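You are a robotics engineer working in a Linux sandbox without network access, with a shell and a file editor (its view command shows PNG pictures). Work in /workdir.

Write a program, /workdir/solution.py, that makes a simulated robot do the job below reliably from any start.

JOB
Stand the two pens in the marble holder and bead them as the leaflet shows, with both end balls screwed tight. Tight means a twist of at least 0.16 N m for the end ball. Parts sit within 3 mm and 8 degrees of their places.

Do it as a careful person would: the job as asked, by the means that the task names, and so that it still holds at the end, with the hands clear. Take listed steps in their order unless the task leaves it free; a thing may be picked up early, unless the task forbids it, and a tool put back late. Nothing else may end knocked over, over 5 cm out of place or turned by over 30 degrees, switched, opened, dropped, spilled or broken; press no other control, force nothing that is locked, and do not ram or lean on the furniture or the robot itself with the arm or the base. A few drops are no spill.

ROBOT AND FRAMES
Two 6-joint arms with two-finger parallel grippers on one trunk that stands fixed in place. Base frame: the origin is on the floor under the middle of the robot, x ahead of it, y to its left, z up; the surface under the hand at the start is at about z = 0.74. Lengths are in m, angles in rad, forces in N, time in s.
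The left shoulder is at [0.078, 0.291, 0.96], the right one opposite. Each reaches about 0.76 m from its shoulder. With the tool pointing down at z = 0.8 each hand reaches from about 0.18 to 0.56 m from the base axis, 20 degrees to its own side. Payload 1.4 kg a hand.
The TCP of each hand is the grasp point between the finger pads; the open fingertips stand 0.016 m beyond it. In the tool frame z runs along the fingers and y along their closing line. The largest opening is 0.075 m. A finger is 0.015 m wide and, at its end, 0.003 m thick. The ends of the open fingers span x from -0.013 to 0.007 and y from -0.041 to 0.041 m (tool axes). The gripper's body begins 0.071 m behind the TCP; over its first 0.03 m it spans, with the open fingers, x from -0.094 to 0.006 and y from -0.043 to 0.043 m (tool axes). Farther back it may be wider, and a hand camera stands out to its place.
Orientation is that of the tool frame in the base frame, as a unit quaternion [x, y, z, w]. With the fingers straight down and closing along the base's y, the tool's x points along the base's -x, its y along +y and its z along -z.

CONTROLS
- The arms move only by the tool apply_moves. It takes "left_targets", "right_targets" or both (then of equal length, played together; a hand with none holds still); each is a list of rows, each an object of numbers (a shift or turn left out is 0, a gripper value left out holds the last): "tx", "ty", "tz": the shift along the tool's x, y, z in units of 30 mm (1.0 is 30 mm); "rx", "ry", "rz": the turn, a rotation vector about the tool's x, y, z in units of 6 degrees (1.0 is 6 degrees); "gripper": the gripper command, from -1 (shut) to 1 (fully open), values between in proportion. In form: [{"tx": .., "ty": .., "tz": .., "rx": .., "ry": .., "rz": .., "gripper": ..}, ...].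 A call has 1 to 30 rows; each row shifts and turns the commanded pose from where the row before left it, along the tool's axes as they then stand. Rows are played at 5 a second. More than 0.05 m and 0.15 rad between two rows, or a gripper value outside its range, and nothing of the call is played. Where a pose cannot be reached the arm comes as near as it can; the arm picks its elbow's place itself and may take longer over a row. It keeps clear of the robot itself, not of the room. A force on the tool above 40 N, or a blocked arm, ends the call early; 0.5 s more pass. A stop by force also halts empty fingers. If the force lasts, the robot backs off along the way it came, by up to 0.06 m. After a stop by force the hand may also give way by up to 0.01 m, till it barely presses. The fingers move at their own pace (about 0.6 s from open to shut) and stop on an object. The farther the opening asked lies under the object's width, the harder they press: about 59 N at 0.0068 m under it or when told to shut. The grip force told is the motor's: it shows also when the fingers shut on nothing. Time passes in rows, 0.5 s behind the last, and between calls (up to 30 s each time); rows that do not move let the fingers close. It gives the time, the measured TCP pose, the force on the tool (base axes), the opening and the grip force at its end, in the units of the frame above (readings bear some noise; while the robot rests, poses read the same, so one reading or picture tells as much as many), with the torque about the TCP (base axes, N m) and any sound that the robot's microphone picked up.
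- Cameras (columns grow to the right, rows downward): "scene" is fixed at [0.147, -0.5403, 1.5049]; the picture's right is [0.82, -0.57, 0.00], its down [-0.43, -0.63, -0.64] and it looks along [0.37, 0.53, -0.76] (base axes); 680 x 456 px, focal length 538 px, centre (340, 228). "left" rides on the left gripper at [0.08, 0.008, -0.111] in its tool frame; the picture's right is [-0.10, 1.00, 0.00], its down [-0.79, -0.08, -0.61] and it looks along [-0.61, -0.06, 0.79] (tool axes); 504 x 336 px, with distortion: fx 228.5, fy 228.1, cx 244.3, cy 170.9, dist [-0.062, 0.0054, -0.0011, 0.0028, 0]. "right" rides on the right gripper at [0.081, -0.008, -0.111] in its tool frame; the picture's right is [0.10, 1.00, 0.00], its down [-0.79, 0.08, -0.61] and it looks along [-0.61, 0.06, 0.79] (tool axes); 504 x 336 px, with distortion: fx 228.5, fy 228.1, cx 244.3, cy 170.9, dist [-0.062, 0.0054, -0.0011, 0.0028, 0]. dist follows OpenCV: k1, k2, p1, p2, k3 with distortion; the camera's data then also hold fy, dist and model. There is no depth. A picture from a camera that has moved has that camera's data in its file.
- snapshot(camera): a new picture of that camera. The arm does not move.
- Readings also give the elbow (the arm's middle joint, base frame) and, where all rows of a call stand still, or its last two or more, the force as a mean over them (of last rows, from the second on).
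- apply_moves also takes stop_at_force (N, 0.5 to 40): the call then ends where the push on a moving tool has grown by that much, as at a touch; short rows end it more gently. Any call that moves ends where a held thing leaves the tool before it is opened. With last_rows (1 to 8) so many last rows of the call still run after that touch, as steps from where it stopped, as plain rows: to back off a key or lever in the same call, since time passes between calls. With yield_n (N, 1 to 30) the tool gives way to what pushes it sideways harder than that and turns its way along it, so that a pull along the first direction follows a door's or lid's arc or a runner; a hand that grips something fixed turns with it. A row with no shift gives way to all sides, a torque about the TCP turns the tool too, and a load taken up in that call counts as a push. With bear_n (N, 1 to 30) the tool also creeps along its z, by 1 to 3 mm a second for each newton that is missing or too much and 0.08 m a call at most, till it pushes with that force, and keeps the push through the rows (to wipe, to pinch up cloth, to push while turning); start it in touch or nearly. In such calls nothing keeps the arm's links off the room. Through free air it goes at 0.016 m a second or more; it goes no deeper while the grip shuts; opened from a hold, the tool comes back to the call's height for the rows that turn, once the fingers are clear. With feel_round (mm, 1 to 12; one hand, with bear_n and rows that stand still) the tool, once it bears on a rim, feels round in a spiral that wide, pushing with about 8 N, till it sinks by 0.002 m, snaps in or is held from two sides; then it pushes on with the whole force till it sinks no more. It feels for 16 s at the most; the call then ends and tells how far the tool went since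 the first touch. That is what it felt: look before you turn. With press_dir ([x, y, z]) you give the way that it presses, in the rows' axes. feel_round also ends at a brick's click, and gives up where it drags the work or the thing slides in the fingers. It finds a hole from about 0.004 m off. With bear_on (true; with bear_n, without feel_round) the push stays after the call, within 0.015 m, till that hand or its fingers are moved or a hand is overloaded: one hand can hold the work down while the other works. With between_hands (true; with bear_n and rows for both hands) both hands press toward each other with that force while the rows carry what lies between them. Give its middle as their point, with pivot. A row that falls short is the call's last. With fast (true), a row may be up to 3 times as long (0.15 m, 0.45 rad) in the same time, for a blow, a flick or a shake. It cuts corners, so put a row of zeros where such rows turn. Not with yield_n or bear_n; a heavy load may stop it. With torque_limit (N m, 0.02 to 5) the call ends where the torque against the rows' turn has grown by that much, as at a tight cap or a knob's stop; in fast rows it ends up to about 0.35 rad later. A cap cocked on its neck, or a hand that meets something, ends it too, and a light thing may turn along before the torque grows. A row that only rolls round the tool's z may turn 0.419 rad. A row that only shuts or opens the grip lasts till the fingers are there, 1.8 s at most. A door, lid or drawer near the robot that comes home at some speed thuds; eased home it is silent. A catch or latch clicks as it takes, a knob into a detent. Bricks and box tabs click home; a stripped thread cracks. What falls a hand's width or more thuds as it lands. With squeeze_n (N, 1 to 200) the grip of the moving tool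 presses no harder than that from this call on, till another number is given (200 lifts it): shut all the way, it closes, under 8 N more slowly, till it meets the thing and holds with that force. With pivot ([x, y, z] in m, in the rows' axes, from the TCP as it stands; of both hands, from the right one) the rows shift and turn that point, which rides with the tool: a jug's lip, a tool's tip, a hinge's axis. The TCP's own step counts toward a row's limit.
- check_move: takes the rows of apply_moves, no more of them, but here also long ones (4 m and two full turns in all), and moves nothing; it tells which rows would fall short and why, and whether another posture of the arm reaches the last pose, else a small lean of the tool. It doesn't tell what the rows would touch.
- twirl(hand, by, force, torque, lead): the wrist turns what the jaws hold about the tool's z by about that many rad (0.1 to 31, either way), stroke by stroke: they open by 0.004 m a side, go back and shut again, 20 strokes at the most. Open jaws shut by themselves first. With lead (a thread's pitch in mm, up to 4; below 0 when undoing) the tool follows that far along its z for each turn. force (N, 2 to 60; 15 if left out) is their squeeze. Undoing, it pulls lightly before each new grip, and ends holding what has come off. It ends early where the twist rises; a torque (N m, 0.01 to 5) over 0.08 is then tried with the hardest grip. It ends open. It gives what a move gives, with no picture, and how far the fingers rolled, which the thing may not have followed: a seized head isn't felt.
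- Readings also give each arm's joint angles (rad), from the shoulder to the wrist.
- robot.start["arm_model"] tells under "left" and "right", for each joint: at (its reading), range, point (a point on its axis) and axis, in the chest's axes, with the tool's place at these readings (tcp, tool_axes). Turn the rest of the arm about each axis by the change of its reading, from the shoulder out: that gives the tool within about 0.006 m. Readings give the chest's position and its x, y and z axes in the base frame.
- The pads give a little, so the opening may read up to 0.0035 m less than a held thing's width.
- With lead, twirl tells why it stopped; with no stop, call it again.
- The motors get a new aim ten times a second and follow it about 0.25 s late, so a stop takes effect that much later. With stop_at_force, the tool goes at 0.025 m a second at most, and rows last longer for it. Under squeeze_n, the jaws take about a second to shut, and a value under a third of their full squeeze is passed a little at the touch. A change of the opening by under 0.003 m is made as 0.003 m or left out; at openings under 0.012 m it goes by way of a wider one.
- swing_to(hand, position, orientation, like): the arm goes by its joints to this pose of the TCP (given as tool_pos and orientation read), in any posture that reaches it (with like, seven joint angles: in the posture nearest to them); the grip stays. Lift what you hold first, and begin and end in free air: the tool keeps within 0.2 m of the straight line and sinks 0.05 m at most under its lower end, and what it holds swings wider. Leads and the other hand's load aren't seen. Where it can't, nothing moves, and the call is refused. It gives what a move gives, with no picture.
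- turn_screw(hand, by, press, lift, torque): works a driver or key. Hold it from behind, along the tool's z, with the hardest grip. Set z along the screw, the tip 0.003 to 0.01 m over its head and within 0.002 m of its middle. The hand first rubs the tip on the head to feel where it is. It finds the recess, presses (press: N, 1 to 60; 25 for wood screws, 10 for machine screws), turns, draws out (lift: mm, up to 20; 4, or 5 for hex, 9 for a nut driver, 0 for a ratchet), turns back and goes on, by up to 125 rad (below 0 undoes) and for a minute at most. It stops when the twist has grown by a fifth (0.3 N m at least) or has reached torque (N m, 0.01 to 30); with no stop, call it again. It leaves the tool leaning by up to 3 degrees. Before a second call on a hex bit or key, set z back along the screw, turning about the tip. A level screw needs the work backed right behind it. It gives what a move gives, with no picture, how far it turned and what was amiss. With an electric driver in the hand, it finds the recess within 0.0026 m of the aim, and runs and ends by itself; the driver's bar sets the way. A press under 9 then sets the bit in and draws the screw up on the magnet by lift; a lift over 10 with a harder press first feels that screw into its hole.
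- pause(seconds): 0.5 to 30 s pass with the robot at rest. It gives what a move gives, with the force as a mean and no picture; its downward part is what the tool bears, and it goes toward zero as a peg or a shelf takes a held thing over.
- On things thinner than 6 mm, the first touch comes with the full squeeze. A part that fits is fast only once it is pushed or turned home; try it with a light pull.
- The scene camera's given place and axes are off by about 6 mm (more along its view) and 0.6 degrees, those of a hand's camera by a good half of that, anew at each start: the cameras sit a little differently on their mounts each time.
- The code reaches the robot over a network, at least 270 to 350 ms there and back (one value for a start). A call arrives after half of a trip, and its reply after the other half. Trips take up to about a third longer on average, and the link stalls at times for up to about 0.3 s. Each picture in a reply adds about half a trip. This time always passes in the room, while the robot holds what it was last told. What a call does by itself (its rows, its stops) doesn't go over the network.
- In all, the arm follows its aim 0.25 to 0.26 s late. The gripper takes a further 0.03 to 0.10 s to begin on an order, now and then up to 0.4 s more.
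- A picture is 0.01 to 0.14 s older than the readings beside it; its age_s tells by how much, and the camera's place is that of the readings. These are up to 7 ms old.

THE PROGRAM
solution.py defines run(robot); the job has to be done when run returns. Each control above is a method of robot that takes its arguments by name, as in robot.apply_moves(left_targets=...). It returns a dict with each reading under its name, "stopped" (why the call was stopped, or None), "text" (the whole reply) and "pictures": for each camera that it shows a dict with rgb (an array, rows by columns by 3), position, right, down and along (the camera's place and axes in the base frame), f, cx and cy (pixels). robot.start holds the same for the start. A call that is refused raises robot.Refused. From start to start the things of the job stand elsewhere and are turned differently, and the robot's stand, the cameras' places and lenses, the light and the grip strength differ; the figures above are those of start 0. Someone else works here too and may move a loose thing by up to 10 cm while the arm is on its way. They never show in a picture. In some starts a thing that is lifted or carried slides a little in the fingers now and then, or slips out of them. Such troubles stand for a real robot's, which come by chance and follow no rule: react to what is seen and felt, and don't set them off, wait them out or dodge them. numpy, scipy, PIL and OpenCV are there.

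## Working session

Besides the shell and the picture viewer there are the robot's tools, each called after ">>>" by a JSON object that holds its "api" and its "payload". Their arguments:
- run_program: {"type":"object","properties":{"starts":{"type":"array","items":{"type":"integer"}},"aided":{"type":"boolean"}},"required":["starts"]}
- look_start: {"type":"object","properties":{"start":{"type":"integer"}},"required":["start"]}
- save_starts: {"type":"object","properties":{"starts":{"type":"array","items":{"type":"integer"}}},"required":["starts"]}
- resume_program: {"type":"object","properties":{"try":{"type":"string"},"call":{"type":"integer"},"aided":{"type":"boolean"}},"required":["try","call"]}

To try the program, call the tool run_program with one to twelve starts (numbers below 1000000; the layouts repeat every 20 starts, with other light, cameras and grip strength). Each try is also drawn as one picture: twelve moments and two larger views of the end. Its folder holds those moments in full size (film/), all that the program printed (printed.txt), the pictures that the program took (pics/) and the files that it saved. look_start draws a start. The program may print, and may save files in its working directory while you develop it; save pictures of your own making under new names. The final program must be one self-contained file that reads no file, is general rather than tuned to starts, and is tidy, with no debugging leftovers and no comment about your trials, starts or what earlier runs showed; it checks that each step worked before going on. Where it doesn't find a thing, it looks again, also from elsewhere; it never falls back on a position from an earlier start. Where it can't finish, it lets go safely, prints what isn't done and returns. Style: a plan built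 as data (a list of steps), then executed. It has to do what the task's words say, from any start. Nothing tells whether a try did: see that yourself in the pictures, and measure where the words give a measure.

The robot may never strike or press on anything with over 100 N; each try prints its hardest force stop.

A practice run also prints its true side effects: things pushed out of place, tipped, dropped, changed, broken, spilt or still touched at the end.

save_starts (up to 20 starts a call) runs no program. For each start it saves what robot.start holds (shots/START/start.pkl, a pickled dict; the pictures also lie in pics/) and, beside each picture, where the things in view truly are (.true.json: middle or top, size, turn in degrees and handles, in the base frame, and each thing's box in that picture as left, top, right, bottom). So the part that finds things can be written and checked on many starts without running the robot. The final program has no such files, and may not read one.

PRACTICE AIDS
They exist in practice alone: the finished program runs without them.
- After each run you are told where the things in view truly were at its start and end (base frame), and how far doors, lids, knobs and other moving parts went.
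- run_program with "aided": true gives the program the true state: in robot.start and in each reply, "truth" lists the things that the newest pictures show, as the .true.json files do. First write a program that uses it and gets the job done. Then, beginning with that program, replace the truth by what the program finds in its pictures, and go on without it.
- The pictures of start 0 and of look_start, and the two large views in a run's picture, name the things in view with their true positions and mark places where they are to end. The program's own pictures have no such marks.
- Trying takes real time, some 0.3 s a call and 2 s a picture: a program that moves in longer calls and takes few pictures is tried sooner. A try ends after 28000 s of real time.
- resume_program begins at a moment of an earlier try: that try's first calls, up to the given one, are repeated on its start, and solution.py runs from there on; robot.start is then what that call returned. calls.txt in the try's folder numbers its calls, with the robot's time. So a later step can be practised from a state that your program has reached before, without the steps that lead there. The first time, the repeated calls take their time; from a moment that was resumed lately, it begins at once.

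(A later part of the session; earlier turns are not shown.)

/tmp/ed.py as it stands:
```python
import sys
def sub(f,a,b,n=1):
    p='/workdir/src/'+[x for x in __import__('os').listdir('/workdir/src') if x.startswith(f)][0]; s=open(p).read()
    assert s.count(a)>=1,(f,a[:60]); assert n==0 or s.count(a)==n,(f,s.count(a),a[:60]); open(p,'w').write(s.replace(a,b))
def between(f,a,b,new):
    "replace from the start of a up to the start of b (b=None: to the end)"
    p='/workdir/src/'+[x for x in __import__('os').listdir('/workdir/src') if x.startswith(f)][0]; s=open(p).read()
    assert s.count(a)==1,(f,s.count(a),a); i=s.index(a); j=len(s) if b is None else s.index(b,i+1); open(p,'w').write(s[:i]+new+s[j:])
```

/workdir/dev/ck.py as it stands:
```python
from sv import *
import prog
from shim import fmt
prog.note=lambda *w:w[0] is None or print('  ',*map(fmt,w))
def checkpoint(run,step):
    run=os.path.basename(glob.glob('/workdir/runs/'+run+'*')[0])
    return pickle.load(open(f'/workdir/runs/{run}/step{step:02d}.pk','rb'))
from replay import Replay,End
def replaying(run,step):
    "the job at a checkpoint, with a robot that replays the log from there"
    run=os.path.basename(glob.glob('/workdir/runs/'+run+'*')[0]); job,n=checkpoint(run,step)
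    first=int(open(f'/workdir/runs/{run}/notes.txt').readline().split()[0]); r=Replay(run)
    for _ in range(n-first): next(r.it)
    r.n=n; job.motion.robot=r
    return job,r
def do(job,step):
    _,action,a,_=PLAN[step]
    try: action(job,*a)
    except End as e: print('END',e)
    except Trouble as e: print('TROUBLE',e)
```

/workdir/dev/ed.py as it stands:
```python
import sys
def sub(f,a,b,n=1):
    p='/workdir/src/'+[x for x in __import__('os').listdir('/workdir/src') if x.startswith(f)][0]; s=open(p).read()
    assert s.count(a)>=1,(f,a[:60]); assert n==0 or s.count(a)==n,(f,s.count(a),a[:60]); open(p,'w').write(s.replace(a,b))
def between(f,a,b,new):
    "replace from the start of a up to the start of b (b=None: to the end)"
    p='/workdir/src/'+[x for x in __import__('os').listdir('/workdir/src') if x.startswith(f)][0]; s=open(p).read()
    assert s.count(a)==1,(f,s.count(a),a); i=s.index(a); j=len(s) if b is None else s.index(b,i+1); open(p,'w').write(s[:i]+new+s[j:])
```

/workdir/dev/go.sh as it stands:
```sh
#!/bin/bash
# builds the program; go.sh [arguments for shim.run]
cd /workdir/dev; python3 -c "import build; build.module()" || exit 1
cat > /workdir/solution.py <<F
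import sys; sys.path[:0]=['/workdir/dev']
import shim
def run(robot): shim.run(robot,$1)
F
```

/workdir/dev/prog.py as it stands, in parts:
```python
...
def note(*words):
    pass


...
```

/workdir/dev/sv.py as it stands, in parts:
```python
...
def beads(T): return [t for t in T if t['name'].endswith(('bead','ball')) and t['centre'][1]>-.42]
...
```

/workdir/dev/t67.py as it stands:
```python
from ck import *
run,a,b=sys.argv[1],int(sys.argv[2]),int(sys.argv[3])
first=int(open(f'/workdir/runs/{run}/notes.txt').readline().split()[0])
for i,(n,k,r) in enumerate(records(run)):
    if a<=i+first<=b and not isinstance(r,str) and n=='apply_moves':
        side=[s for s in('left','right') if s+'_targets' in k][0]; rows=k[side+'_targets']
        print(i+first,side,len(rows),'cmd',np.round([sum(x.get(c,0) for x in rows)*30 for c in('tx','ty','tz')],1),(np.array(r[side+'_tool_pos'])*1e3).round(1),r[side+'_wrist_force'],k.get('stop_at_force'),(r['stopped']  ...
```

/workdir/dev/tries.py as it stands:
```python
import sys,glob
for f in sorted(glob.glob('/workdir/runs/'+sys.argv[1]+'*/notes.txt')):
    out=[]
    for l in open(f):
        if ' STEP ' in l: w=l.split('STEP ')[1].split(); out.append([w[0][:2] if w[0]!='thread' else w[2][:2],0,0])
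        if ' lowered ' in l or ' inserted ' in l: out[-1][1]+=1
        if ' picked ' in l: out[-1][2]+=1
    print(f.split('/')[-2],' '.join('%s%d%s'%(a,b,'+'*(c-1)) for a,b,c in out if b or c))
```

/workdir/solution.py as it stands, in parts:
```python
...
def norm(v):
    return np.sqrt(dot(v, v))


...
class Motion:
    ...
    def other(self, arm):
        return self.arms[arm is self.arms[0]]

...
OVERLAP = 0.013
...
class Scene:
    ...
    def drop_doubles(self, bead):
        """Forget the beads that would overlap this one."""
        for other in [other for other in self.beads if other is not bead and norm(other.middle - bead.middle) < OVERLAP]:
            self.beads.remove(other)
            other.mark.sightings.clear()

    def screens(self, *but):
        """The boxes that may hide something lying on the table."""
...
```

>>> {"api": "run_program", "payload": {"starts": [200,203]}}

```text
start 200: the program ran to its end; ended at 2120 s after 1163 calls; force stops 0; side effects: none; picture: runs/050_start200/film.png
truly, at the start (base frame, m): marble pen holder middle [0.501, -0.004, 0.768], turned 142.0 degrees; beadable pen middle [0.332, -0.058, 0.758], turned -176.0 degrees; round bead middle [0.315, -0.286, 0.748], turned -178.0 degrees; disc bead middle [0.437, 0.17, 0.759], turned -95.0 degrees; melon bead middle [0.517, -0.283, 0.748], turned -86.0 degrees; disc bead middle [0.365, -0.192, 0.759], turned -90.0 degrees; round bead middle [0.452, 0.245, 0.748], turned 104.0 degrees; beadable pen middle [0.385, -0.055, 0.758], turned 4.0 degrees; round bead middle [0.337, 0.236, 0.748], turned -97.0 degrees; hexagon bead middle [0.4, -0.298, 0.748], turned -143.0 degrees; barrel bead middle [0.465, 0.107, 0.758], turned 9.0 degrees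; hexagon bead middle [0.278, -0.036, 0.748], turned -119.0 degrees; end ball middle [0.301, 0.231, 0.749], turned 146.0 degrees; end ball middle [0.464, -0.127, 0.749], turned -136.0 degrees; spare bead middle [0.373, 0.119, 0.763], turned -95.0 degrees; pen rest middle [0.357, -0.028, 0.747], turned -87.0 degrees
truly, at the end (base frame, m): marble pen holder middle [0.502, -0.003, 0.768], turned 143.0 degrees; beadable pen middle [0.474, 0.018, 0.827], turned 0.0 degrees; round bead middle [0.475, 0.017, 0.892], turned -72.0 degrees; disc bead middle [0.475, 0.017, 0.856], turned -62.0 degrees; melon bead middle [0.475, 0.017, 0.868], turned 45.0 degrees; disc bead middle [0.475, 0.017, 0.88], turned -78.0 degrees; round bead middle [0.475, 0.017, 0.844], turned 128.0 degrees; beadable pen middle [0.531, -0.025, 0.827], turned 12.0 degrees; round bead middle [0.532, -0.024, 0.844], turned -142.0 degrees; hexagon bead middle [0.532, -0.024, 0.86], turned -89.0 degrees; barrel bead middle [0.532, -0.024, 0.876], turned -1.0 degrees; hexagon bead middle [0.533, -0.023, 0.892], turned 118.0 degrees; end ball middle [0.533, -0.024, 0.909], turned -43.0 degrees; end ball middle [0.475, 0.017, 0.909], turned -113.0 degrees; letter tile middle [0.332, -0.54, 0.769], turned -90.0 degrees; letter tile middle [0.378, -0.54, 0.769], turned -90.0 degrees
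Trouble: the fingers met something on the way down.
Both pens stand beaded in the holder, with their end balls tight.

start 203: the program ran to its end; ended at 2169 s after 1120 calls; force stops 0; side effects: none; picture: runs/050_start203/film.png
truly, at the start (base frame, m): marble pen holder middle [0.544, -0.061, 0.768], turned -172.0 degrees; beadable pen middle [0.34, -0.069, 0.758], turned 179.0 degrees; round bead middle [0.283, -0.168, 0.748], turned -23.0 degrees; disc bead middle [0.425, 0.118, 0.759], turned -90.0 degrees; melon bead middle [0.383, -0.312, 0.758], turned -152.0 degrees; disc bead middle [0.404, -0.278, 0.759], turned -93.0 degrees; round bead middle [0.519, 0.157, 0.748], turned -106.0 degrees; beadable pen middle [0.394, -0.071, 0.758], turned -1.0 degrees; round bead middle [0.306, 0.154, 0.748], turned 36.0 degrees; hexagon bead middle [0.498, -0.203, 0.748], turned -78.0 degrees; barrel bead middle [0.576, 0.011, 0.748], turned 109.0 degrees; hexagon bead middle [0.401, -0.203, 0.748], turned -103.0 degrees; end ball middle [0.305, 0.076, 0.749], turned 93.0 degrees; end ball middle [0.304, -0.11, 0.749], turned 137.0 degrees; spare bead middle [0.365, 0.062, 0.763], turned -90.0 degrees; pen rest middle [0.368, -0.041, 0.747], turned -92.0 degrees
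truly, at the end (base frame, m): marble pen holder middle [0.544, -0.061, 0.768], turned -172.0 degrees; beadable pen middle [0.58, -0.054, 0.827], turned 9.0 degrees; round bead middle [0.581, -0.053, 0.892], turned -90.0 degrees; disc bead middle [0.58, -0.054, 0.856], turned -47.0 degrees; melon bead middle [0.581, -0.054, 0.868], turned -167.0 degrees; disc bead middle [0.581, -0.053, 0.88], turned 4.0 degrees; round bead middle [0.581, -0.054, 0.844], turned -134.0 degrees; beadable pen middle [0.508, -0.065, 0.827], turned 54.0 degrees; round bead middle [0.508, -0.065, 0.844], turned 22.0 degrees; hexagon bead middle [0.508, -0.065, 0.86], turned 15.0 degrees; barrel bead middle [0.509, -0.065, 0.876], turned 117.0 degrees; hexagon bead middle [0.509, -0.065, 0.892], turned 19.0 degrees; end ball middle [0.509, -0.065, 0.909], turned 94.0 degrees; end ball middle [0.581, -0.053, 0.909], turned 45.0 degrees; letter tile middle [0.332, -0.59, 0.769], turned -90.0 degrees; letter tile middle [0.378, -0.59, 0.769], turned -90.0 degrees
Trouble: the right arm stopped in row 3 (right hand): the held thing left the tool; the commanded pose is now the measured one.
Both pens stand beaded in the holder, with their end balls tight.
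```

View /workdir/runs/050_start203/film.png

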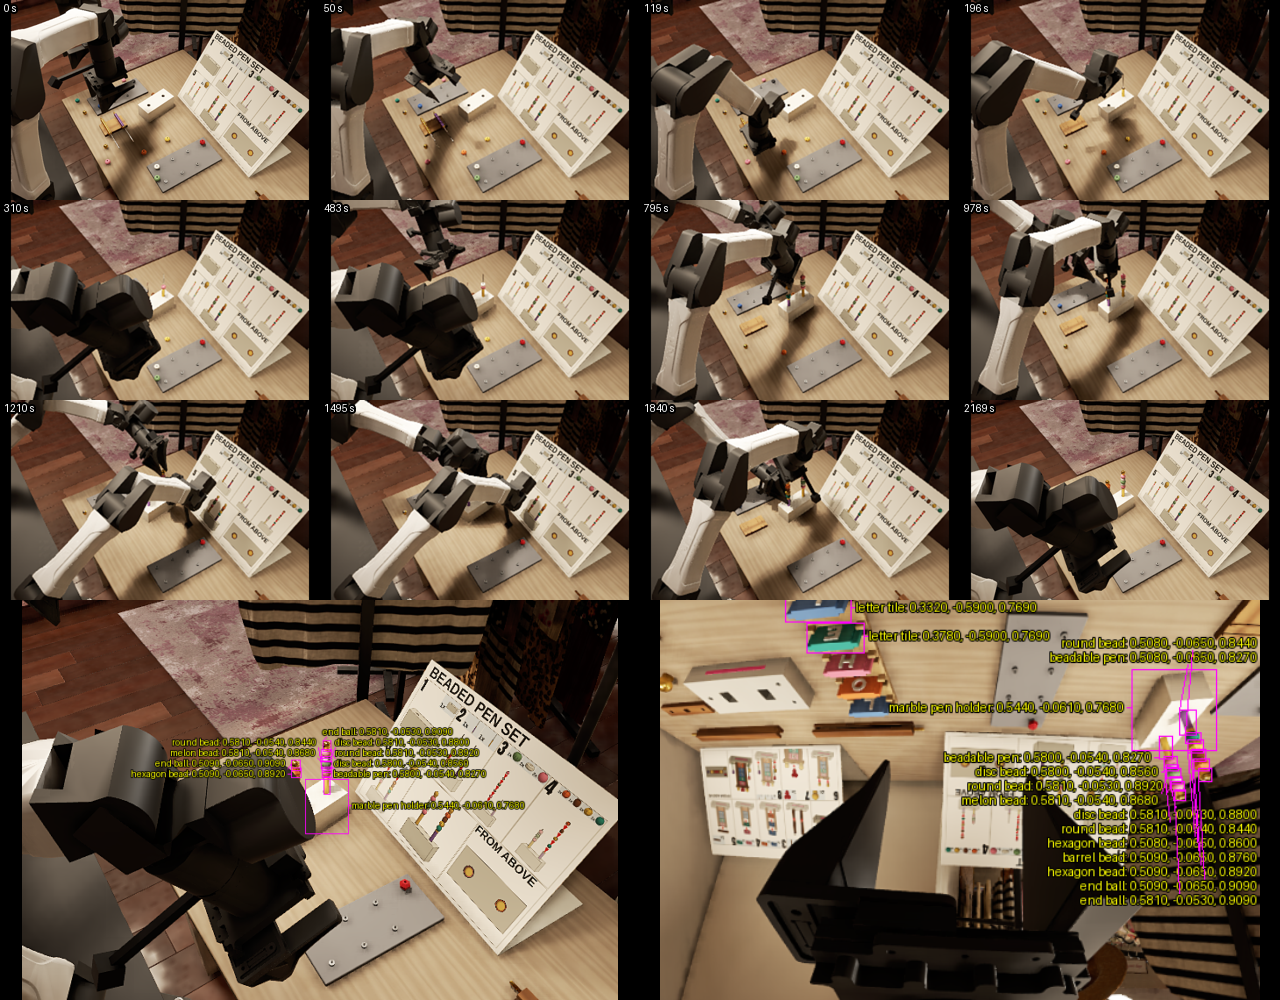

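```bash
cd /workdir; cp solution.py tmp/solution_050.py; ls runs/050_start203 | head -20; grep -n "held thing left" runs/050_start203/calls.txt | cut -c1-200 | head; wc -l runs/050_start203/calls.txt; sed -n 1,3p runs/050_start203/calls.txt | cut -c1-200
```

```text
calls.txt
film
film.png
pics
printed.txt
solution.py
1120 runs/050_start203/calls.txt
1 2.7 s apply_moves
2 5.5 s apply_moves
3 7.8 s apply_moves
```

```bash
cd /workdir/dev; sed -n 1145p ../solution.py; python3 - <<'E'
from ed import *
sub('p4','''        for other in [other for other in self.beads if other is not bead and norm(other.middle - bead.middle) < OVERLAP]:
            note("double", other.name, "of", bead.name)
            self.beads.remove(other)
            other.mark.sightings.clear()
''','''        for other in list(self.beads):
            if other is not bead and norm(other.middle - bead.middle) < OVERLAP:
                note("double", other.name, "of", bead.name)
                self.beads.remove(other)
                other.mark.sightings.clear()
''')
E
./go.sh "last=99"; cat ../solution.py; df -h /workdir | tail -1
```

```text
        for other in [other for other in self.beads if other is not bead and norm(other.middle - bead.middle) < OVERLAP]:
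import sys; sys.path[:0]=['/workdir/dev']
import shim
def run(robot): shim.run(robot,last=99)
/dev/vda        252G   14G   68G  17% /
```

>>> {"api": "run_program", "payload": {"starts": [205,216,218,206,208,219,201,202,210,217], "aided": true}}

```text
start 205: the program ran to its end; ended at 2496 s after 1333 calls; force stops 0; side effects: none; picture: runs/051_start205/film.png
truly, at the start (base frame, m): marble pen holder middle [0.501, -0.267, 0.768], turned -37.0 degrees; beadable pen middle [0.375, 0.088, 0.758], turned 180.0 degrees; round bead middle [0.616, -0.143, 0.748], turned 125.0 degrees; disc bead middle [0.51, 0.271, 0.759], turned -85.0 degrees; melon bead middle [0.284, -0.12, 0.748], turned 59.0 degrees; disc bead middle [0.367, -0.092, 0.759], turned -91.0 degrees; round bead middle [0.47, 0.251, 0.758], turned 41.0 degrees; beadable pen middle [0.429, 0.088, 0.758], turned 0.0 degrees; round bead middle [0.596, 0.155, 0.748], turned 102.0 degrees; hexagon bead middle [0.444, -0.038, 0.748], turned -112.0 degrees; barrel bead middle [0.564, 0.298, 0.758], turned -65.0 degrees; hexagon bead middle [0.272, -0.137, 0.749], turned 69.0 degrees; end ball middle [0.669, 0.263, 0.749], turned -33.0 degrees; end ball middle [0.298, -0.077, 0.749], turned 105.0 degrees; bead board middle [0.457, -0.121, 0.751], turned -91.0 degrees; pen rest middle [0.402, 0.117, 0.747], turned -91.0 degrees
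truly, at the end (base frame, m): marble pen holder middle [0.469, -0.268, 0.768], turned -24.0 degrees; beadable pen middle [0.437, -0.255, 0.827], turned -102.0 degrees; round bead middle [0.437, -0.255, 0.844], turned -5.0 degrees; disc bead middle [0.437, -0.256, 0.88], turned -13.0 degrees; melon bead middle [0.437, -0.255, 0.868], turned 43.0 degrees; disc bead middle [0.437, -0.255, 0.856], turned -10.0 degrees; round bead middle [0.436, -0.256, 0.892], turned 25.0 degrees; beadable pen middle [0.503, -0.283, 0.827], turned -71.0 degrees; round bead middle [0.503, -0.283, 0.844], turned 80.0 degrees; hexagon bead middle [0.503, -0.283, 0.86], turned -8.0 degrees; barrel bead middle [0.503, -0.283, 0.876], turned -36.0 degrees; hexagon bead middle [0.503, -0.283, 0.892], turned -177.0 degrees; end ball middle [0.503, -0.283, 0.909], turned -66.0 degrees; end ball middle [0.436, -0.256, 0.909], turned 167.0 degrees; letter tile middle [0.332, -0.44, 0.769], turned -90.0 degrees; letter tile middle [0.378, -0.44, 0.769], turned -90.0 degrees
Trouble: the fingers met something on the way down.
Trouble: the fingers met something on the way down.
Both pens stand beaded in the holder, with their end balls tight.

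start 216: the program ran to its end; ended at 2411 s after 1353 calls; force stops 0; side effects: none; picture: runs/051_start216/film.png
truly, at the start (base frame, m): marble pen holder middle [0.572, 0.026, 0.768], turned -92.0 degrees; beadable pen middle [0.393, 0.059, 0.758], turned -179.0 degrees; round bead middle [0.346, -0.01, 0.748], turned -81.0 degrees; disc bead middle [0.489, 0.273, 0.759], turned -91.0 degrees; melon bead middle [0.624, 0.127, 0.748], turned -147.0 degrees; disc bead middle [0.445, -0.091, 0.759], turned -94.0 degrees; round bead middle [0.527, 0.282, 0.758], turned 160.0 degrees; beadable pen middle [0.447, 0.059, 0.758], turned 1.0 degrees; round bead middle [0.332, 0.18, 0.748], turned -27.0 degrees; hexagon bead middle [0.378, -0.052, 0.748], turned -80.0 degrees; barrel bead middle [0.478, 0.159, 0.748], turned 45.0 degrees; hexagon bead middle [0.445, -0.233, 0.748], turned -169.0 degrees; end ball middle [0.436, 0.329, 0.749], turned 74.0 degrees; end ball middle [0.636, 0.032, 0.749], turned -165.0 degrees; letter tile middle [0.382, -0.44, 0.769], turned -90.0 degrees; letter tile middle [0.428, -0.44, 0.769], turned -90.0 degrees
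truly, at the end (base frame, m): marble pen holder middle [0.545, 0.025, 0.768], turned -79.0 degrees; beadable pen middle [0.538, 0.06, 0.827], turned -83.0 degrees; round bead middle [0.538, 0.06, 0.844], turned -14.0 degrees; disc bead middle [0.537, 0.059, 0.88], turned -59.0 degrees; melon bead middle [0.537, 0.059, 0.868], turned -164.0 degrees; disc bead middle [0.538, 0.059, 0.856], turned -50.0 degrees; round bead middle [0.537, 0.058, 0.892], turned 165.0 degrees; beadable pen middle [0.552, -0.011, 0.827], turned -24.0 degrees; round bead middle [0.551, -0.012, 0.844], turned -11.0 degrees; hexagon bead middle [0.551, -0.012, 0.86], turned -76.0 degrees; barrel bead middle [0.551, -0.012, 0.876], turned -31.0 degrees; hexagon bead middle [0.551, -0.012, 0.892], turned 64.0 degrees; end ball middle [0.551, -0.012, 0.909], turned 129.0 degrees; end ball middle [0.537, 0.058, 0.909], turned 145.0 degrees; letter tile middle [0.382, -0.44, 0.769], turned -90.0 degrees; letter tile middle [0.428, -0.44, 0.769], turned -90.0 degrees
Both pens stand beaded in the holder, with their end balls tight.

start 218: the program ran to its end; ended at 2480 s after 1312 calls; force stops 0; side effects: none; picture: runs/051_start218/film.png
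truly, at the start (base frame, m): marble pen holder middle [0.509, -0.056, 0.768], turned -80.0 degrees; beadable pen middle [0.329, -0.032, 0.758], turned 166.0 degrees; round bead middle [0.434, -0.022, 0.748], turned -16.0 degrees; disc bead middle [0.425, 0.168, 0.759], turned -90.0 degrees; melon bead middle [0.399, -0.293, 0.748], turned 117.0 degrees; disc bead middle [0.327, -0.173, 0.759], turned -88.0 degrees; round bead middle [0.5, 0.056, 0.748], turned 28.0 degrees; beadable pen middle [0.381, -0.045, 0.758], turned -13.0 degrees; round bead middle [0.486, 0.228, 0.748], turned -40.0 degrees; hexagon bead middle [0.465, -0.313, 0.748], turned 48.0 degrees; barrel bead middle [0.519, 0.107, 0.758], turned -102.0 degrees; hexagon bead middle [0.436, -0.196, 0.758], turned -9.0 degrees; end ball middle [0.471, 0.201, 0.747], turned -1.0 degrees; end ball middle [0.582, -0.076, 0.749], turned 76.0 degrees; spare bead middle [0.365, 0.112, 0.763], turned -90.0 degrees; pen rest middle [0.362, -0.011, 0.747], turned -104.0 degrees
truly, at the end (base frame, m): marble pen holder middle [0.509, -0.056, 0.768], turned -80.0 degrees; beadable pen middle [0.504, -0.021, 0.827], turned -42.0 degrees; round bead middle [0.505, -0.021, 0.844], turned 101.0 degrees; disc bead middle [0.505, -0.021, 0.88], turned -53.0 degrees; melon bead middle [0.505, -0.021, 0.868], turned -106.0 degrees; disc bead middle [0.505, -0.021, 0.856], turned 41.0 degrees; round bead middle [0.506, -0.021, 0.892], turned 85.0 degrees; beadable pen middle [0.517, -0.092, 0.827], turned -57.0 degrees; round bead middle [0.518, -0.091, 0.844], turned -12.0 degrees; hexagon bead middle [0.518, -0.091, 0.86], turned -175.0 degrees; barrel bead middle [0.518, -0.092, 0.876], turned -73.0 degrees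; hexagon bead middle [0.519, -0.092, 0.892], turned 107.0 degrees; end ball middle [0.519, -0.092, 0.909], turned -24.0 degrees; end ball middle [0.506, -0.022, 0.909], turned -9.0 degrees; letter tile middle [0.332, -0.54, 0.769], turned -90.0 degrees; letter tile middle [0.378, -0.54, 0.769], turned -90.0 degrees
Trouble: the right hand does not hold the end ball.
Both pens stand beaded in the holder, with their end balls tight.

start 206: the program ran to its end; ended at 2192 s after 1253 calls; force stops 0; side effects: none; picture: runs/051_start206/film.png
truly, at the start (base frame, m): marble pen holder middle [0.576, -0.003, 0.768], turned -84.0 degrees; beadable pen middle [0.37, 0.016, 0.758], turned -170.0 degrees; round bead middle [0.483, 0.054, 0.748], turned 75.0 degrees; disc bead middle [0.555, 0.242, 0.759], turned -98.0 degrees; melon bead middle [0.496, -0.006, 0.748], turned 43.0 degrees; disc bead middle [0.361, -0.146, 0.759], turned -80.0 degrees; round bead middle [0.59, 0.272, 0.748], turned -161.0 degrees; beadable pen middle [0.423, 0.024, 0.758], turned 10.0 degrees; round bead middle [0.578, 0.188, 0.758], turned -24.0 degrees; hexagon bead middle [0.376, -0.286, 0.748], turned 65.0 degrees; barrel bead middle [0.412, 0.296, 0.748], turned -167.0 degrees; hexagon bead middle [0.509, -0.084, 0.748], turned -18.0 degrees; end ball middle [0.347, 0.249, 0.749], turned 57.0 degrees; end ball middle [0.439, -0.139, 0.759], turned -160.0 degrees; letter tile middle [0.382, -0.49, 0.769], turned -90.0 degrees; letter tile middle [0.428, -0.49, 0.769], turned -90.0 degrees
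truly, at the end (base frame, m): marble pen holder middle [0.576, -0.003, 0.768], turned -84.0 degrees; beadable pen middle [0.573, 0.033, 0.827], turned -63.0 degrees; round bead middle [0.574, 0.033, 0.844], turned 137.0 degrees; disc bead middle [0.574, 0.034, 0.856], turned -59.0 degrees; melon bead middle [0.574, 0.034, 0.868], turned 78.0 degrees; disc bead middle [0.574, 0.034, 0.88], turned -17.0 degrees; round bead middle [0.575, 0.034, 0.892], turned 71.0 degrees; beadable pen middle [0.58, -0.039, 0.827], turned 56.0 degrees; round bead middle [0.58, -0.039, 0.844], turned 4.0 degrees; hexagon bead middle [0.581, -0.039, 0.86], turned -167.0 degrees; barrel bead middle [0.581, -0.039, 0.876], turned -149.0 degrees; hexagon bead middle [0.581, -0.039, 0.892], turned -65.0 degrees; end ball middle [0.58, -0.039, 0.909], turned 65.0 degrees; end ball middle [0.575, 0.034, 0.909], turned 180.0 degrees; letter tile middle [0.382, -0.49, 0.769], turned -90.0 degrees; letter tile middle [0.428, -0.49, 0.769], turned -90.0 degrees
Both pens stand beaded in the holder, with their end balls tight.

start 208: the program ran to its end; ended at 2039 s after 1142 calls; force stops 0; side effects: none; picture: runs/051_start208/film.png
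truly, at the start (base frame, m): marble pen holder middle [0.577, 0.052, 0.768], turned 150.0 degrees; beadable pen middle [0.386, 0.084, 0.758], turned 158.0 degrees; round bead middle [0.525, -0.059, 0.748], turned 78.0 degrees; disc bead middle [0.484, 0.277, 0.759], turned -89.0 degrees; melon bead middle [0.323, -0.082, 0.748], turned 176.0 degrees; disc bead middle [0.43, -0.096, 0.759], turned -88.0 degrees; round bead middle [0.551, 0.173, 0.748], turned 178.0 degrees; beadable pen middle [0.435, 0.063, 0.758], turned -22.0 degrees; round bead middle [0.334, 0.272, 0.748], turned -165.0 degrees; hexagon bead middle [0.397, -0.217, 0.748], turned 101.0 degrees; barrel bead middle [0.42, 0.311, 0.748], turned -144.0 degrees; hexagon bead middle [0.579, -0.215, 0.748], turned -117.0 degrees; end ball middle [0.535, 0.334, 0.749], turned -70.0 degrees; end ball middle [0.595, -0.057, 0.749], turned 41.0 degrees; letter tile middle [0.382, -0.44, 0.769], turned -90.0 degrees; spare bead middle [0.425, 0.221, 0.763], turned -89.0 degrees
truly, at the end (base frame, m): marble pen holder middle [0.577, 0.053, 0.768], turned 150.0 degrees; beadable pen middle [0.546, 0.07, 0.827], turned -74.0 degrees; round bead middle [0.547, 0.068, 0.892], turned 14.0 degrees; disc bead middle [0.547, 0.069, 0.88], turned -50.0 degrees; melon bead middle [0.546, 0.069, 0.868], turned -95.0 degrees; disc bead middle [0.546, 0.069, 0.856], turned -42.0 degrees; round bead middle [0.546, 0.069, 0.844], turned -149.0 degrees; beadable pen middle [0.608, 0.034, 0.827], turned -89.0 degrees; round bead middle [0.607, 0.034, 0.844], turned -163.0 degrees; hexagon bead middle [0.608, 0.034, 0.86], turned 139.0 degrees; barrel bead middle [0.608, 0.034, 0.876], turned 84.0 degrees; hexagon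 bead middle [0.608, 0.034, 0.892], turned -82.0 degrees; end ball middle [0.608, 0.034, 0.909], turned -68.0 degrees; end ball middle [0.547, 0.068, 0.909], turned -36.0 degrees; letter tile middle [0.382, -0.44, 0.769], turned -90.0 degrees; letter tile middle [0.428, -0.44, 0.769], turned -90.0 degrees
Both pens stand beaded in the holder, with their end balls tight.

start 219: the program ran to its end; ended at 2188 s after 1235 calls; force stops 0; side effects: none; picture: runs/051_start219/film.png
truly, at the start (base frame, m): marble pen holder middle [0.609, -0.064, 0.768], turned -137.0 degrees; beadable pen middle [0.393, -0.091, 0.758], turned -179.0 degrees; round bead middle [0.37, -0.372, 0.748], turned 59.0 degrees; disc bead middle [0.446, 0.135, 0.759], turned -84.0 degrees; melon bead middle [0.637, -0.304, 0.758], turned 91.0 degrees; disc bead middle [0.454, -0.254, 0.759], turned -92.0 degrees; round bead middle [0.328, 0.117, 0.748], turned -6.0 degrees; beadable pen middle [0.447, -0.091, 0.758], turned 1.0 degrees; round bead middle [0.686, 0.125, 0.749], turned -81.0 degrees; hexagon bead middle [0.413, -0.294, 0.748], turned 116.0 degrees; barrel bead middle [0.493, -0.027, 0.748], turned -139.0 degrees; end ball middle [0.353, -0.055, 0.749], turned -78.0 degrees; end ball middle [0.574, -0.282, 0.759], turned -115.0 degrees; spare bead middle [0.393, 0.073, 0.763], turned -84.0 degrees; bead board middle [0.479, 0.11, 0.751], turned -84.0 degrees; letter tile middle [0.382, -0.59, 0.769], turned -90.0 degrees
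truly, at the end (base frame, m): marble pen holder middle [0.609, -0.065, 0.768], turned -137.0 degrees; beadable pen middle [0.634, -0.042, 0.827], turned 17.0 degrees; round bead middle [0.633, -0.043, 0.892], turned 156.0 degrees; disc bead middle [0.633, -0.043, 0.88], turned -56.0 degrees; melon bead middle [0.633, -0.043, 0.868], turned 86.0 degrees; disc bead middle [0.633, -0.042, 0.856], turned 0.0 degrees; round bead middle [0.634, -0.042, 0.844], turned -8.0 degrees; beadable pen middle [0.583, -0.091, 0.827], turned 72.0 degrees; round bead middle [0.582, -0.091, 0.844], turned -92.0 degrees; hexagon bead middle [0.582, -0.091, 0.86], turned 158.0 degrees; barrel bead middle [0.582, -0.091, 0.876], turned -58.0 degrees; hexagon bead middle [0.582, -0.091, 0.892], turned 92.0 degrees; end ball middle [0.583, -0.092, 0.909], turned -35.0 degrees; end ball middle [0.633, -0.044, 0.909], turned -81.0 degrees; letter tile middle [0.382, -0.59, 0.769], turned -90.0 degrees; letter tile middle [0.428, -0.59, 0.769], turned -90.0 degrees
Both pens stand beaded in the holder, with their end balls tight.

start 201: the program ran to its end; ended at 3088 s after 1479 calls; force stops 0; side effects: none; picture: runs/051_start201/film.png
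truly, at the start (base frame, m): marble pen holder middle [0.445, 0.016, 0.768], turned 82.0 degrees; beadable pen middle [0.277, 0.068, 0.758], turned 179.0 degrees; round bead middle [0.521, 0.038, 0.748], turned -33.0 degrees; disc bead middle [0.346, 0.259, 0.759], turned -92.0 degrees; melon bead middle [0.229, -0.011, 0.748], turned -112.0 degrees; disc bead middle [0.315, -0.092, 0.759], turned -90.0 degrees; round bead middle [0.233, 0.23, 0.748], turned 178.0 degrees; beadable pen middle [0.331, 0.066, 0.758], turned -1.0 degrees; round bead middle [0.4, 0.167, 0.748], turned 136.0 degrees; hexagon bead middle [0.275, -0.05, 0.748], turned 103.0 degrees; barrel bead middle [0.389, 0.261, 0.758], turned 26.0 degrees; hexagon bead middle [0.497, -0.192, 0.748], turned -109.0 degrees; end ball middle [0.265, 0.329, 0.749], turned 145.0 degrees; end ball middle [0.379, -0.059, 0.747], turned 176.0 degrees; letter tile middle [0.328, -0.44, 0.769], turned -90.0 degrees; letter tile middle [0.282, -0.44, 0.769], turned -90.0 degrees
truly, at the end (base frame, m): marble pen holder middle [0.446, 0.016, 0.768], turned 81.0 degrees; beadable pen middle [0.45, 0.052, 0.827], turned -52.0 degrees; round bead middle [0.45, 0.053, 0.844], turned 46.0 degrees; disc bead middle [0.451, 0.053, 0.88], turned -96.0 degrees; melon bead middle [0.45, 0.053, 0.868], turned -145.0 degrees; disc bead middle [0.45, 0.053, 0.856], turned -31.0 degrees; round bead middle [0.45, 0.053, 0.892], turned 146.0 degrees; beadable pen middle [0.44, -0.02, 0.827], turned -45.0 degrees; round bead middle [0.44, -0.02, 0.844], turned 150.0 degrees; hexagon bead middle [0.44, -0.021, 0.86], turned 141.0 degrees; barrel bead middle [0.44, -0.021, 0.876], turned -27.0 degrees; hexagon bead middle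 [0.44, -0.021, 0.892], turned 19.0 degrees; end ball middle [0.45, 0.052, 0.909], turned -3.0 degrees; end ball middle [0.44, -0.022, 0.909], turned -49.0 degrees; letter tile middle [0.282, -0.44, 0.769], turned -90.0 degrees; letter tile middle [0.328, -0.44, 0.769], turned -90.0 degrees
Trouble: the left hand does not hold the end ball.
Trouble: the right hand does not hold the end ball.
Trouble: the left hand does not hold the end ball.
Trouble: the left hand does not hold the end ball.
Trouble: the end ball will not stand upright.
Trouble: the left hand does not hold the end ball.
Both pens stand beaded in the holder, with their end balls tight.

start 202: the program ran to its end; ended at 951 s after 480 calls; force stops 0; side effects: none; picture: runs/051_start202/film.png
truly, at the start (base frame, m): marble pen holder middle [0.446, -0.009, 0.768], turned -56.0 degrees; beadable pen middle [0.213, 0.014, 0.758], turned 173.0 degrees; round bead middle [0.394, -0.191, 0.758], turned 79.0 degrees; disc bead middle [0.299, 0.244, 0.759], turned -89.0 degrees; melon bead middle [0.328, -0.277, 0.748], turned 38.0 degrees; disc bead middle [0.198, -0.154, 0.759], turned -87.0 degrees; round bead middle [0.481, 0.111, 0.748], turned 39.0 degrees; beadable pen middle [0.267, 0.007, 0.758], turned -6.0 degrees; round bead middle [0.203, 0.238, 0.748], turned -104.0 degrees; hexagon bead middle [0.419, -0.273, 0.748], turned 58.0 degrees; barrel bead middle [0.336, 0.119, 0.748], turned -174.0 degrees; hexagon bead middle [0.257, -0.173, 0.758], turned -91.0 degrees; end ball middle [0.416, 0.181, 0.759], turned 121.0 degrees; end ball middle [0.332, -0.084, 0.749], turned 70.0 degrees; spare bead middle [0.24, 0.187, 0.763], turned -89.0 degrees; spare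 bead middle [0.378, -0.144, 0.763], turned -87.0 degrees
truly, at the end (base frame, m): marble pen holder middle [0.446, -0.009, 0.768], turned -56.0 degrees; beadable pen middle [0.467, -0.038, 0.827], turned 11.0 degrees; round bead middle [0.203, 0.238, 0.748], turned -104.0 degrees; hexagon bead middle [0.419, -0.273, 0.748], turned 58.0 degrees; barrel bead middle [0.336, 0.119, 0.748], turned -174.0 degrees; hexagon bead middle [0.257, -0.173, 0.758], turned -91.0 degrees; end ball middle [0.416, 0.181, 0.759], turned 121.0 degrees; letter tile middle [0.324, -0.49, 0.769], turned -90.0 degrees; letter tile middle [0.37, -0.49, 0.769], turned -90.0 degrees; tile holder middle [0.325, -0.49, 0.751], turned -90.0 degrees; letter tile middle [0.416, -0.49, 0.769], turned -90.0 degrees; spare bead middle [0.419, 0.246, 0.759], turned -89.0 degrees; bead board middle [0.329, 0.217, 0.751], turned -89.0 degrees; spare bead middle [0.24, 0.188, 0.763], turned -89.0 degrees; bead board middle [0.289, -0.177, 0.751], turned -87.0 degrees; spare bead middle [0.378, -0.144, 0.763], turned -87.0 degrees
Trouble: the teal round is out of reach.
Trouble: the right arm falls short.
Trouble: the right arm falls short.
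Trouble: the right arm falls short.
Trouble: the right arm falls short.
Trouble: the right arm falls short.
Trouble: the right arm falls short.
Trouble: the right arm falls short.
Not done: thread bead 1 of the purple pen (teal round); thread bead 2 of the purple pen (y

start 210: the program ran to its end; ended at 2066 s after 1077 calls; force stops 0; side effects: none; picture: runs/051_start210/film.png
truly, at the start (base frame, m): marble pen holder middle [0.432, -0.02, 0.768], turned 4.0 degrees; beadable pen middle [0.204, -0.029, 0.758], turned 178.0 degrees; round bead middle [0.422, -0.303, 0.748], turned 30.0 degrees; disc bead middle [0.325, 0.168, 0.759], turned -90.0 degrees; melon bead middle [0.226, -0.216, 0.748], turned -161.0 degrees; disc bead middle [0.265, -0.192, 0.759], turned -90.0 degrees; round bead middle [0.176, 0.082, 0.748], turned -117.0 degrees; beadable pen middle [0.258, -0.031, 0.758], turned -2.0 degrees; round bead middle [0.433, 0.235, 0.748], turned 136.0 degrees; hexagon bead middle [0.214, -0.153, 0.748], turned -88.0 degrees; barrel bead middle [0.463, 0.071, 0.748], turned -39.0 degrees; hexagon bead middle [0.406, -0.255, 0.758], turned 53.0 degrees; end ball middle [0.306, 0.201, 0.749], turned 134.0 degrees; end ball middle [0.389, -0.145, 0.749], turned -56.0 degrees; pen rest middle [0.233, -0.001, 0.747], turned -93.0 degrees; bead board middle [0.355, 0.14, 0.751], turned -90.0 degrees
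truly, at the end (base frame, m): marble pen holder middle [0.433, -0.019, 0.768], turned 4.0 degrees; beadable pen middle [0.471, -0.016, 0.827], turned 2.0 degrees; round bead middle [0.472, -0.016, 0.892], turned 151.0 degrees; disc bead middle [0.471, -0.016, 0.856], turned -84.0 degrees; melon bead middle [0.472, -0.016, 0.868], turned -144.0 degrees; disc bead middle [0.472, -0.016, 0.88], turned 0.0 degrees; round bead middle [0.471, -0.016, 0.844], turned -60.0 degrees; beadable pen middle [0.398, -0.023, 0.827], turned -52.0 degrees; round bead middle [0.398, -0.023, 0.844], turned -167.0 degrees; hexagon bead middle [0.398, -0.024, 0.86], turned -160.0 degrees; barrel bead middle [0.399, -0.024, 0.876], turned 44.0 degrees; hexagon bead middle [0.399, -0.024, 0.892], turned 151.0 degrees; end ball middle [0.399, -0.024, 0.909], turned 56.0 degrees; end ball middle [0.473, -0.016, 0.909], turned 30.0 degrees; letter tile middle [0.278, -0.54, 0.769], turned -90.0 degrees; letter tile middle [0.232, -0.54, 0.769], turned -90.0 degrees
Trouble: the pink round is no longer where it was.
Both pens stand beaded in the holder, with their end balls tight.

start 217: the program ran to its end; ended at 2120 s after 1116 calls; force stops 0; side effects: none; picture: runs/051_start217/film.png
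truly, at the start (base frame, m): marble pen holder middle [0.491, -0.057, 0.768], turned -77.0 degrees; beadable pen middle [0.3, -0.045, 0.758], turned 178.0 degrees; round bead middle [0.353, -0.364, 0.748], turned 109.0 degrees; disc bead middle [0.488, 0.113, 0.759], turned -92.0 degrees; melon bead middle [0.399, -0.346, 0.748], turned 126.0 degrees; disc bead middle [0.365, -0.224, 0.759], turned -95.0 degrees; round bead middle [0.449, 0.097, 0.758], turned -127.0 degrees; beadable pen middle [0.353, -0.048, 0.758], turned -2.0 degrees; round bead middle [0.293, 0.178, 0.748], turned -13.0 degrees; hexagon bead middle [0.295, -0.206, 0.748], turned -84.0 degrees; barrel bead middle [0.554, 0.166, 0.748], turned 146.0 degrees; hexagon bead middle [0.46, -0.402, 0.748], turned -133.0 degrees; end ball middle [0.606, 0.074, 0.759], turned -165.0 degrees; end ball middle [0.578, -0.039, 0.749], turned 116.0 degrees; pen rest middle [0.328, -0.018, 0.747], turned -93.0 degrees; bead board middle [0.452, -0.26, 0.751], turned -95.0 degrees
truly, at the end (base frame, m): marble pen holder middle [0.491, -0.056, 0.768], turned -77.0 degrees; beadable pen middle [0.483, -0.022, 0.827], turned -83.0 degrees; round bead middle [0.483, -0.024, 0.892], turned -100.0 degrees; disc bead middle [0.483, -0.023, 0.856], turned -138.0 degrees; melon bead middle [0.483, -0.023, 0.868], turned -79.0 degrees; disc bead middle [0.483, -0.023, 0.88], turned -33.0 degrees; round bead middle [0.483, -0.023, 0.844], turned -78.0 degrees; beadable pen middle [0.499, -0.092, 0.827], turned 2.0 degrees; round bead middle [0.5, -0.092, 0.844], turned 27.0 degrees; hexagon bead middle [0.5, -0.093, 0.86], turned 77.0 degrees; barrel bead middle [0.5, -0.093, 0.876], turned -154.0 degrees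; hexagon bead middle [0.501, -0.094, 0.892], turned 62.0 degrees; end ball middle [0.501, -0.093, 0.909], turned 159.0 degrees; end ball middle [0.484, -0.023, 0.909], turned 23.0 degrees; letter tile middle [0.332, -0.59, 0.769], turned -90.0 degrees; letter tile middle [0.378, -0.59, 0.769], turned -90.0 degrees
Both pens stand beaded in the holder, with their end balls tight.
```

```bash
cd /workdir/dev; grep -n "" ../runs/051_start202/notes.txt | tail -45 | cut -c1-140; python3 t67.py 051_start202 440 470 | cut -c1-170 | tail -22
```

```text
206:338 599 PRINT Trouble: the teal round is out of reach.
207:338 599 STEP thread purple teal round 0
208:342 610 track [-0.8 -1.1 -6.3] 0.463
209:342 610 hardship 2.02
210:347 622 examined teal round [0.194 0.233 0.748] [0 0 1] 0.168 2
211:357 644 stopped None
212:357 644 PRINT Trouble: the right arm falls short.
213:357 644 STEP thread purple teal round 0
214:363 660 track [0.6 0.5 3.3] 0.463
215:363 660 hardship 2.05
216:368 672 examined teal round [0.195 0.233 0.748] [0 0 1] 0.191 2
217:377 693 stopped None
218:377 693 PRINT Trouble: the right arm falls short.
219:377 693 STEP thread purple teal round 0
220:383 709 track [0.13 -0.288 -0.9] 0.459
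221:383 709 hardship 2.06
222:388 722 examined teal round [0.195 0.233 0.748] [0 0 1] 0.193 2
223:397 743 stopped None
224:397 743 PRINT Trouble: the right arm falls short.
225:397 743 STEP thread purple teal round 0
226:403 758 track [-0.1 -0.1 -1.3] 0.453
227:403 758 hardship 2.06
228:408 771 examined teal round [0.195 0.232 0.748] [0 0 1] 0.192 2
229:417 792 stopped None
230:417 792 PRINT Trouble: the right arm falls short.
231:417 792 STEP thread purple teal round 0
232:423 808 track [-0.3 -0.3 -2.7] 0.455
233:423 808 hardship 2.05
234:428 820 examined teal round [0.195 0.233 0.748] [0 0 1] 0.191 2
235:438 842 stopped None
236:438 842 PRINT Trouble: the right arm falls short.
237:438 842 STEP thread purple teal round 0
238:444 858 track [-0.1 0.1 1.4] 0.463
239:444 858 hardship 2.04
240:449 870 examined teal round [0.195 0.233 0.748] [0 0 1] 0.199 2
241:457 890 stopped None
242:457 890 PRINT Trouble: the right arm falls short.
243:457 890 STEP thread purple teal round 0
244:463 906 track [0.3 -0.3 1.2] 0.463
245:463 906 hardship 2.04
246:468 918 examined teal round [0.195 0.233 0.748] [0 0 1] 0.194 2
247:477 939 stopped None
248:477 939 PRINT Trouble: the right arm falls short.
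249:480 951 PRINT Not done: thread bead 1 of the purple pen (teal round); thread bead 2 of the purple pen (yellow hexagon); thre
250:480 951 END cpu 65
440 right 8 cmd [-40.5  -7.3 -43. ] [205.3 248.5 834. ] [-0.2, 0.2, -1.6] 20  [ 1.15  1.07  0.    0.9   0.82  0.78 -1.16]
441 right 28 cmd [ 385.2 -244.4 -617.9] [ 289.1 -399.2 1065.7] [1.2, -1.2, 2.4] None  [-0.48 -0.39  0.    1.84  1.12  1.4  -0.27]
442 right 12 cmd [-162.8  311.5  181. ] [403.2 -56.  990. ] [6.3, 3.2, 2.2] None  [ 0.6   0.37  0.    1.35  1.02  1.47 -0.16]
443 right 1 cmd [0 0 0] [403.7 -56.1 990.4] [-2.5, -1.3, -1.0] None  [ 0.59  0.37  0.    1.35  1.02  1.47 -0.16]
445 right 12 cmd [ 187.  -292.6 -187.9] [ 289.6 -401.6 1062.3] [1.6, 0.1, 1.2] None  [-0.48 -0.38  0.    1.86  1.11  1.4  -0.27]
446 left 10 cmd [  79.3 -110.2  264.8] [256.5 294.  792.3] [0.8, -0.6, 2.4] None  [ 0.04  0.36  0.    2.28  0.68  1.56 -0.06]
448 left 15 cmd [ 25.2 -71.9 -34. ] [263.5 217.8 810.7] [-1.2, 2.1, 0.6] None  [0.62 0.2  0.   2.37 0.81 2.12 1.9 ]
450 left 16 cmd [-178.4  128.4 -191.1] [ 280.6  406.6 1050.5] [2.7, 0.4, 1.2] None  [-0.48 -0.36  0.    1.87  1.15  1.43 -0.37]
451 right 1 cmd [0 0 0] [ 289.2 -400.8 1062.4] [-1.0, -0.7, -0.6] None  [-0.48 -0.39  0.    1.86  1.11  1.4  -0.27]
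452 right 28 cmd [-358.9  311.8  598.4] [212.1 246.9 830.8] [-1.1, -2.0, 0.7] None  [ 1.14  1.09  0.    0.88  0.83  0.77 -1.18]
453 right 1 cmd [-5.2  1.5  0.9] [207.3 248.5 831.7] [4.2, 6.8, -1.7] 20  [ 1.15  1.09  0.    0.88  0.83  0.78 -1.17]
455 right 5 cmd [22.7  5.8 26.2] [201.  248.3 797.9] [0.6, -0.3, 0.8] 20  [ 1.16  1.1   0.    1.    0.68  0.78 -1.15]
457 right 4 cmd [14.7  3.  17. ] [198.5 249.8 782.2] [-1.9, -4.9, 1.6] 12  [ 1.17  1.12  0.    1.01  0.64  0.79 -1.15]
459 right 8 cmd [-39.9  -7.8 -43.7] [206.  249.2 840.6] [-1.7, -3.7, -0.1] 20  [ 1.15  1.06  0.    0.88  0.83  0.79 -1.16]
460 right 28 cmd [ 389.6 -245.  -614. ] [ 286.4 -401.5 1061.2] [1.3, -1.3, 2.0] None  [-0.5  -0.39  0.    1.87  1.11  1.38 -0.29]
461 right 12 cmd [-167.1  320.8  178.3] [400.6 -49.5 991.5] [-3.8, -2.7, -1.4] None  [ 0.61  0.38  0.    1.34  1.02  1.48 -0.15]
462 right 1 cmd [0 0 0] [400.5 -49.7 990.5] [1.3, 1.6, 0.4] None  [ 0.62  0.38  0.    1.34  1.02  1.48 -0.15]
464 right 12 cmd [ 189.7 -303.  -187.4] [ 288.9 -404.  1061.3] [1.5, 0.2, 0.4] None  [-0.5  -0.38  0.    1.86  1.11  1.39 -0.28]
465 left 10 cmd [  81.6 -111.7  264.1] [256.2 294.1 792.9] [0.9, 0.7, 0.9] None  [ 0.03  0.35  0.    2.29  0.68  1.55 -0.06]
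467 left 15 cmd [ 24.7 -72.  -33.6] [263.3 219.2 810.6] [0.2, 1.2, -0.6] None  [0.62 0.2  0.   2.37 0.81 2.12 1.89]
469 left 16 cmd [-178.4  126.8 -191.6] [ 280.6  404.9 1050.1] [0.2, 0.3, -2.0] None  [-0.48 -0.36  0.    1.87  1.14  1.44 -0.35]
470 right 1 cmd [0 0 0] [ 288.4 -403.8 1061.4] [-1.0, 0.8, -0.7] None  [-0.5  -0.38  0.    1.86  1.11  1.39 -0.28]
```

```bash
cd /workdir/dev; python3 tries.py 051 | cut -c1-120; python3 - <<'E'
import glob,re
n=ok=0; first=0
for d in glob.glob('/workdir/runs/051*/notes.txt'):
    prev=None; name=''
    for l in open(d):
        w=l.split()
        if len(w)<4: continue
        if w[2]=='STEP': name=' '.join(w[3:])
        if w[2] in('lowered','again') and 'end ball' not in name:
            z=float(re.findall(r'\[(.*?)\]',l)[1].split()[2])
            if w[2]=='again': n+=1; ok+=z<-13
            else: first+=1
print('first pushes',first,'second pushes',n,'went in',ok)
E
```

```text
051_start201 st1 st1 pi1 wh1 gr1 wh1 pi1 te1 ye1 br1 or1 en0+ en1 en0 en0+++ en0+ en1+
051_start202 st1 st1 pi1 wh1 gr1 wh1 pi1
051_start205 st1 st1 pi1+ wh8 gr1 wh1+ pi3 te1+ ye1 br2+ or1+ en1 en1+
051_start206 st1 st1 pi1 wh1 gr1 wh1 pi1 te1 ye1 br1 or2 en1 en1
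051_start208 st1 st1 pi1 wh1 gr1 wh1 pi1 te1 ye1 br1 or1 en1 en1
051_start210 st1 st1 pi1+ wh1 gr1+ wh1 pi2 te1 ye1 br1 or1 en1 en1
051_start216 st1 st1 pi1 wh1 gr1 wh1 pi1 te1 ye1 br1 or1 en2 en1
051_start217 st1 st1 pi1 wh1 gr2 wh1 pi1 te1 ye1 br1 or1 en1 en1
051_start218 cl0 st1 st1 pi1 wh1 gr1 wh1 pi1 te1 ye2 br1 or1 en1 en0+ en1+
051_start219 st1 st1 pi1 wh1 gr1 wh1 pi1 te1+ ye1 br1 or1 en1 en1
first pushes 100 second pushes 50 went in 39
```

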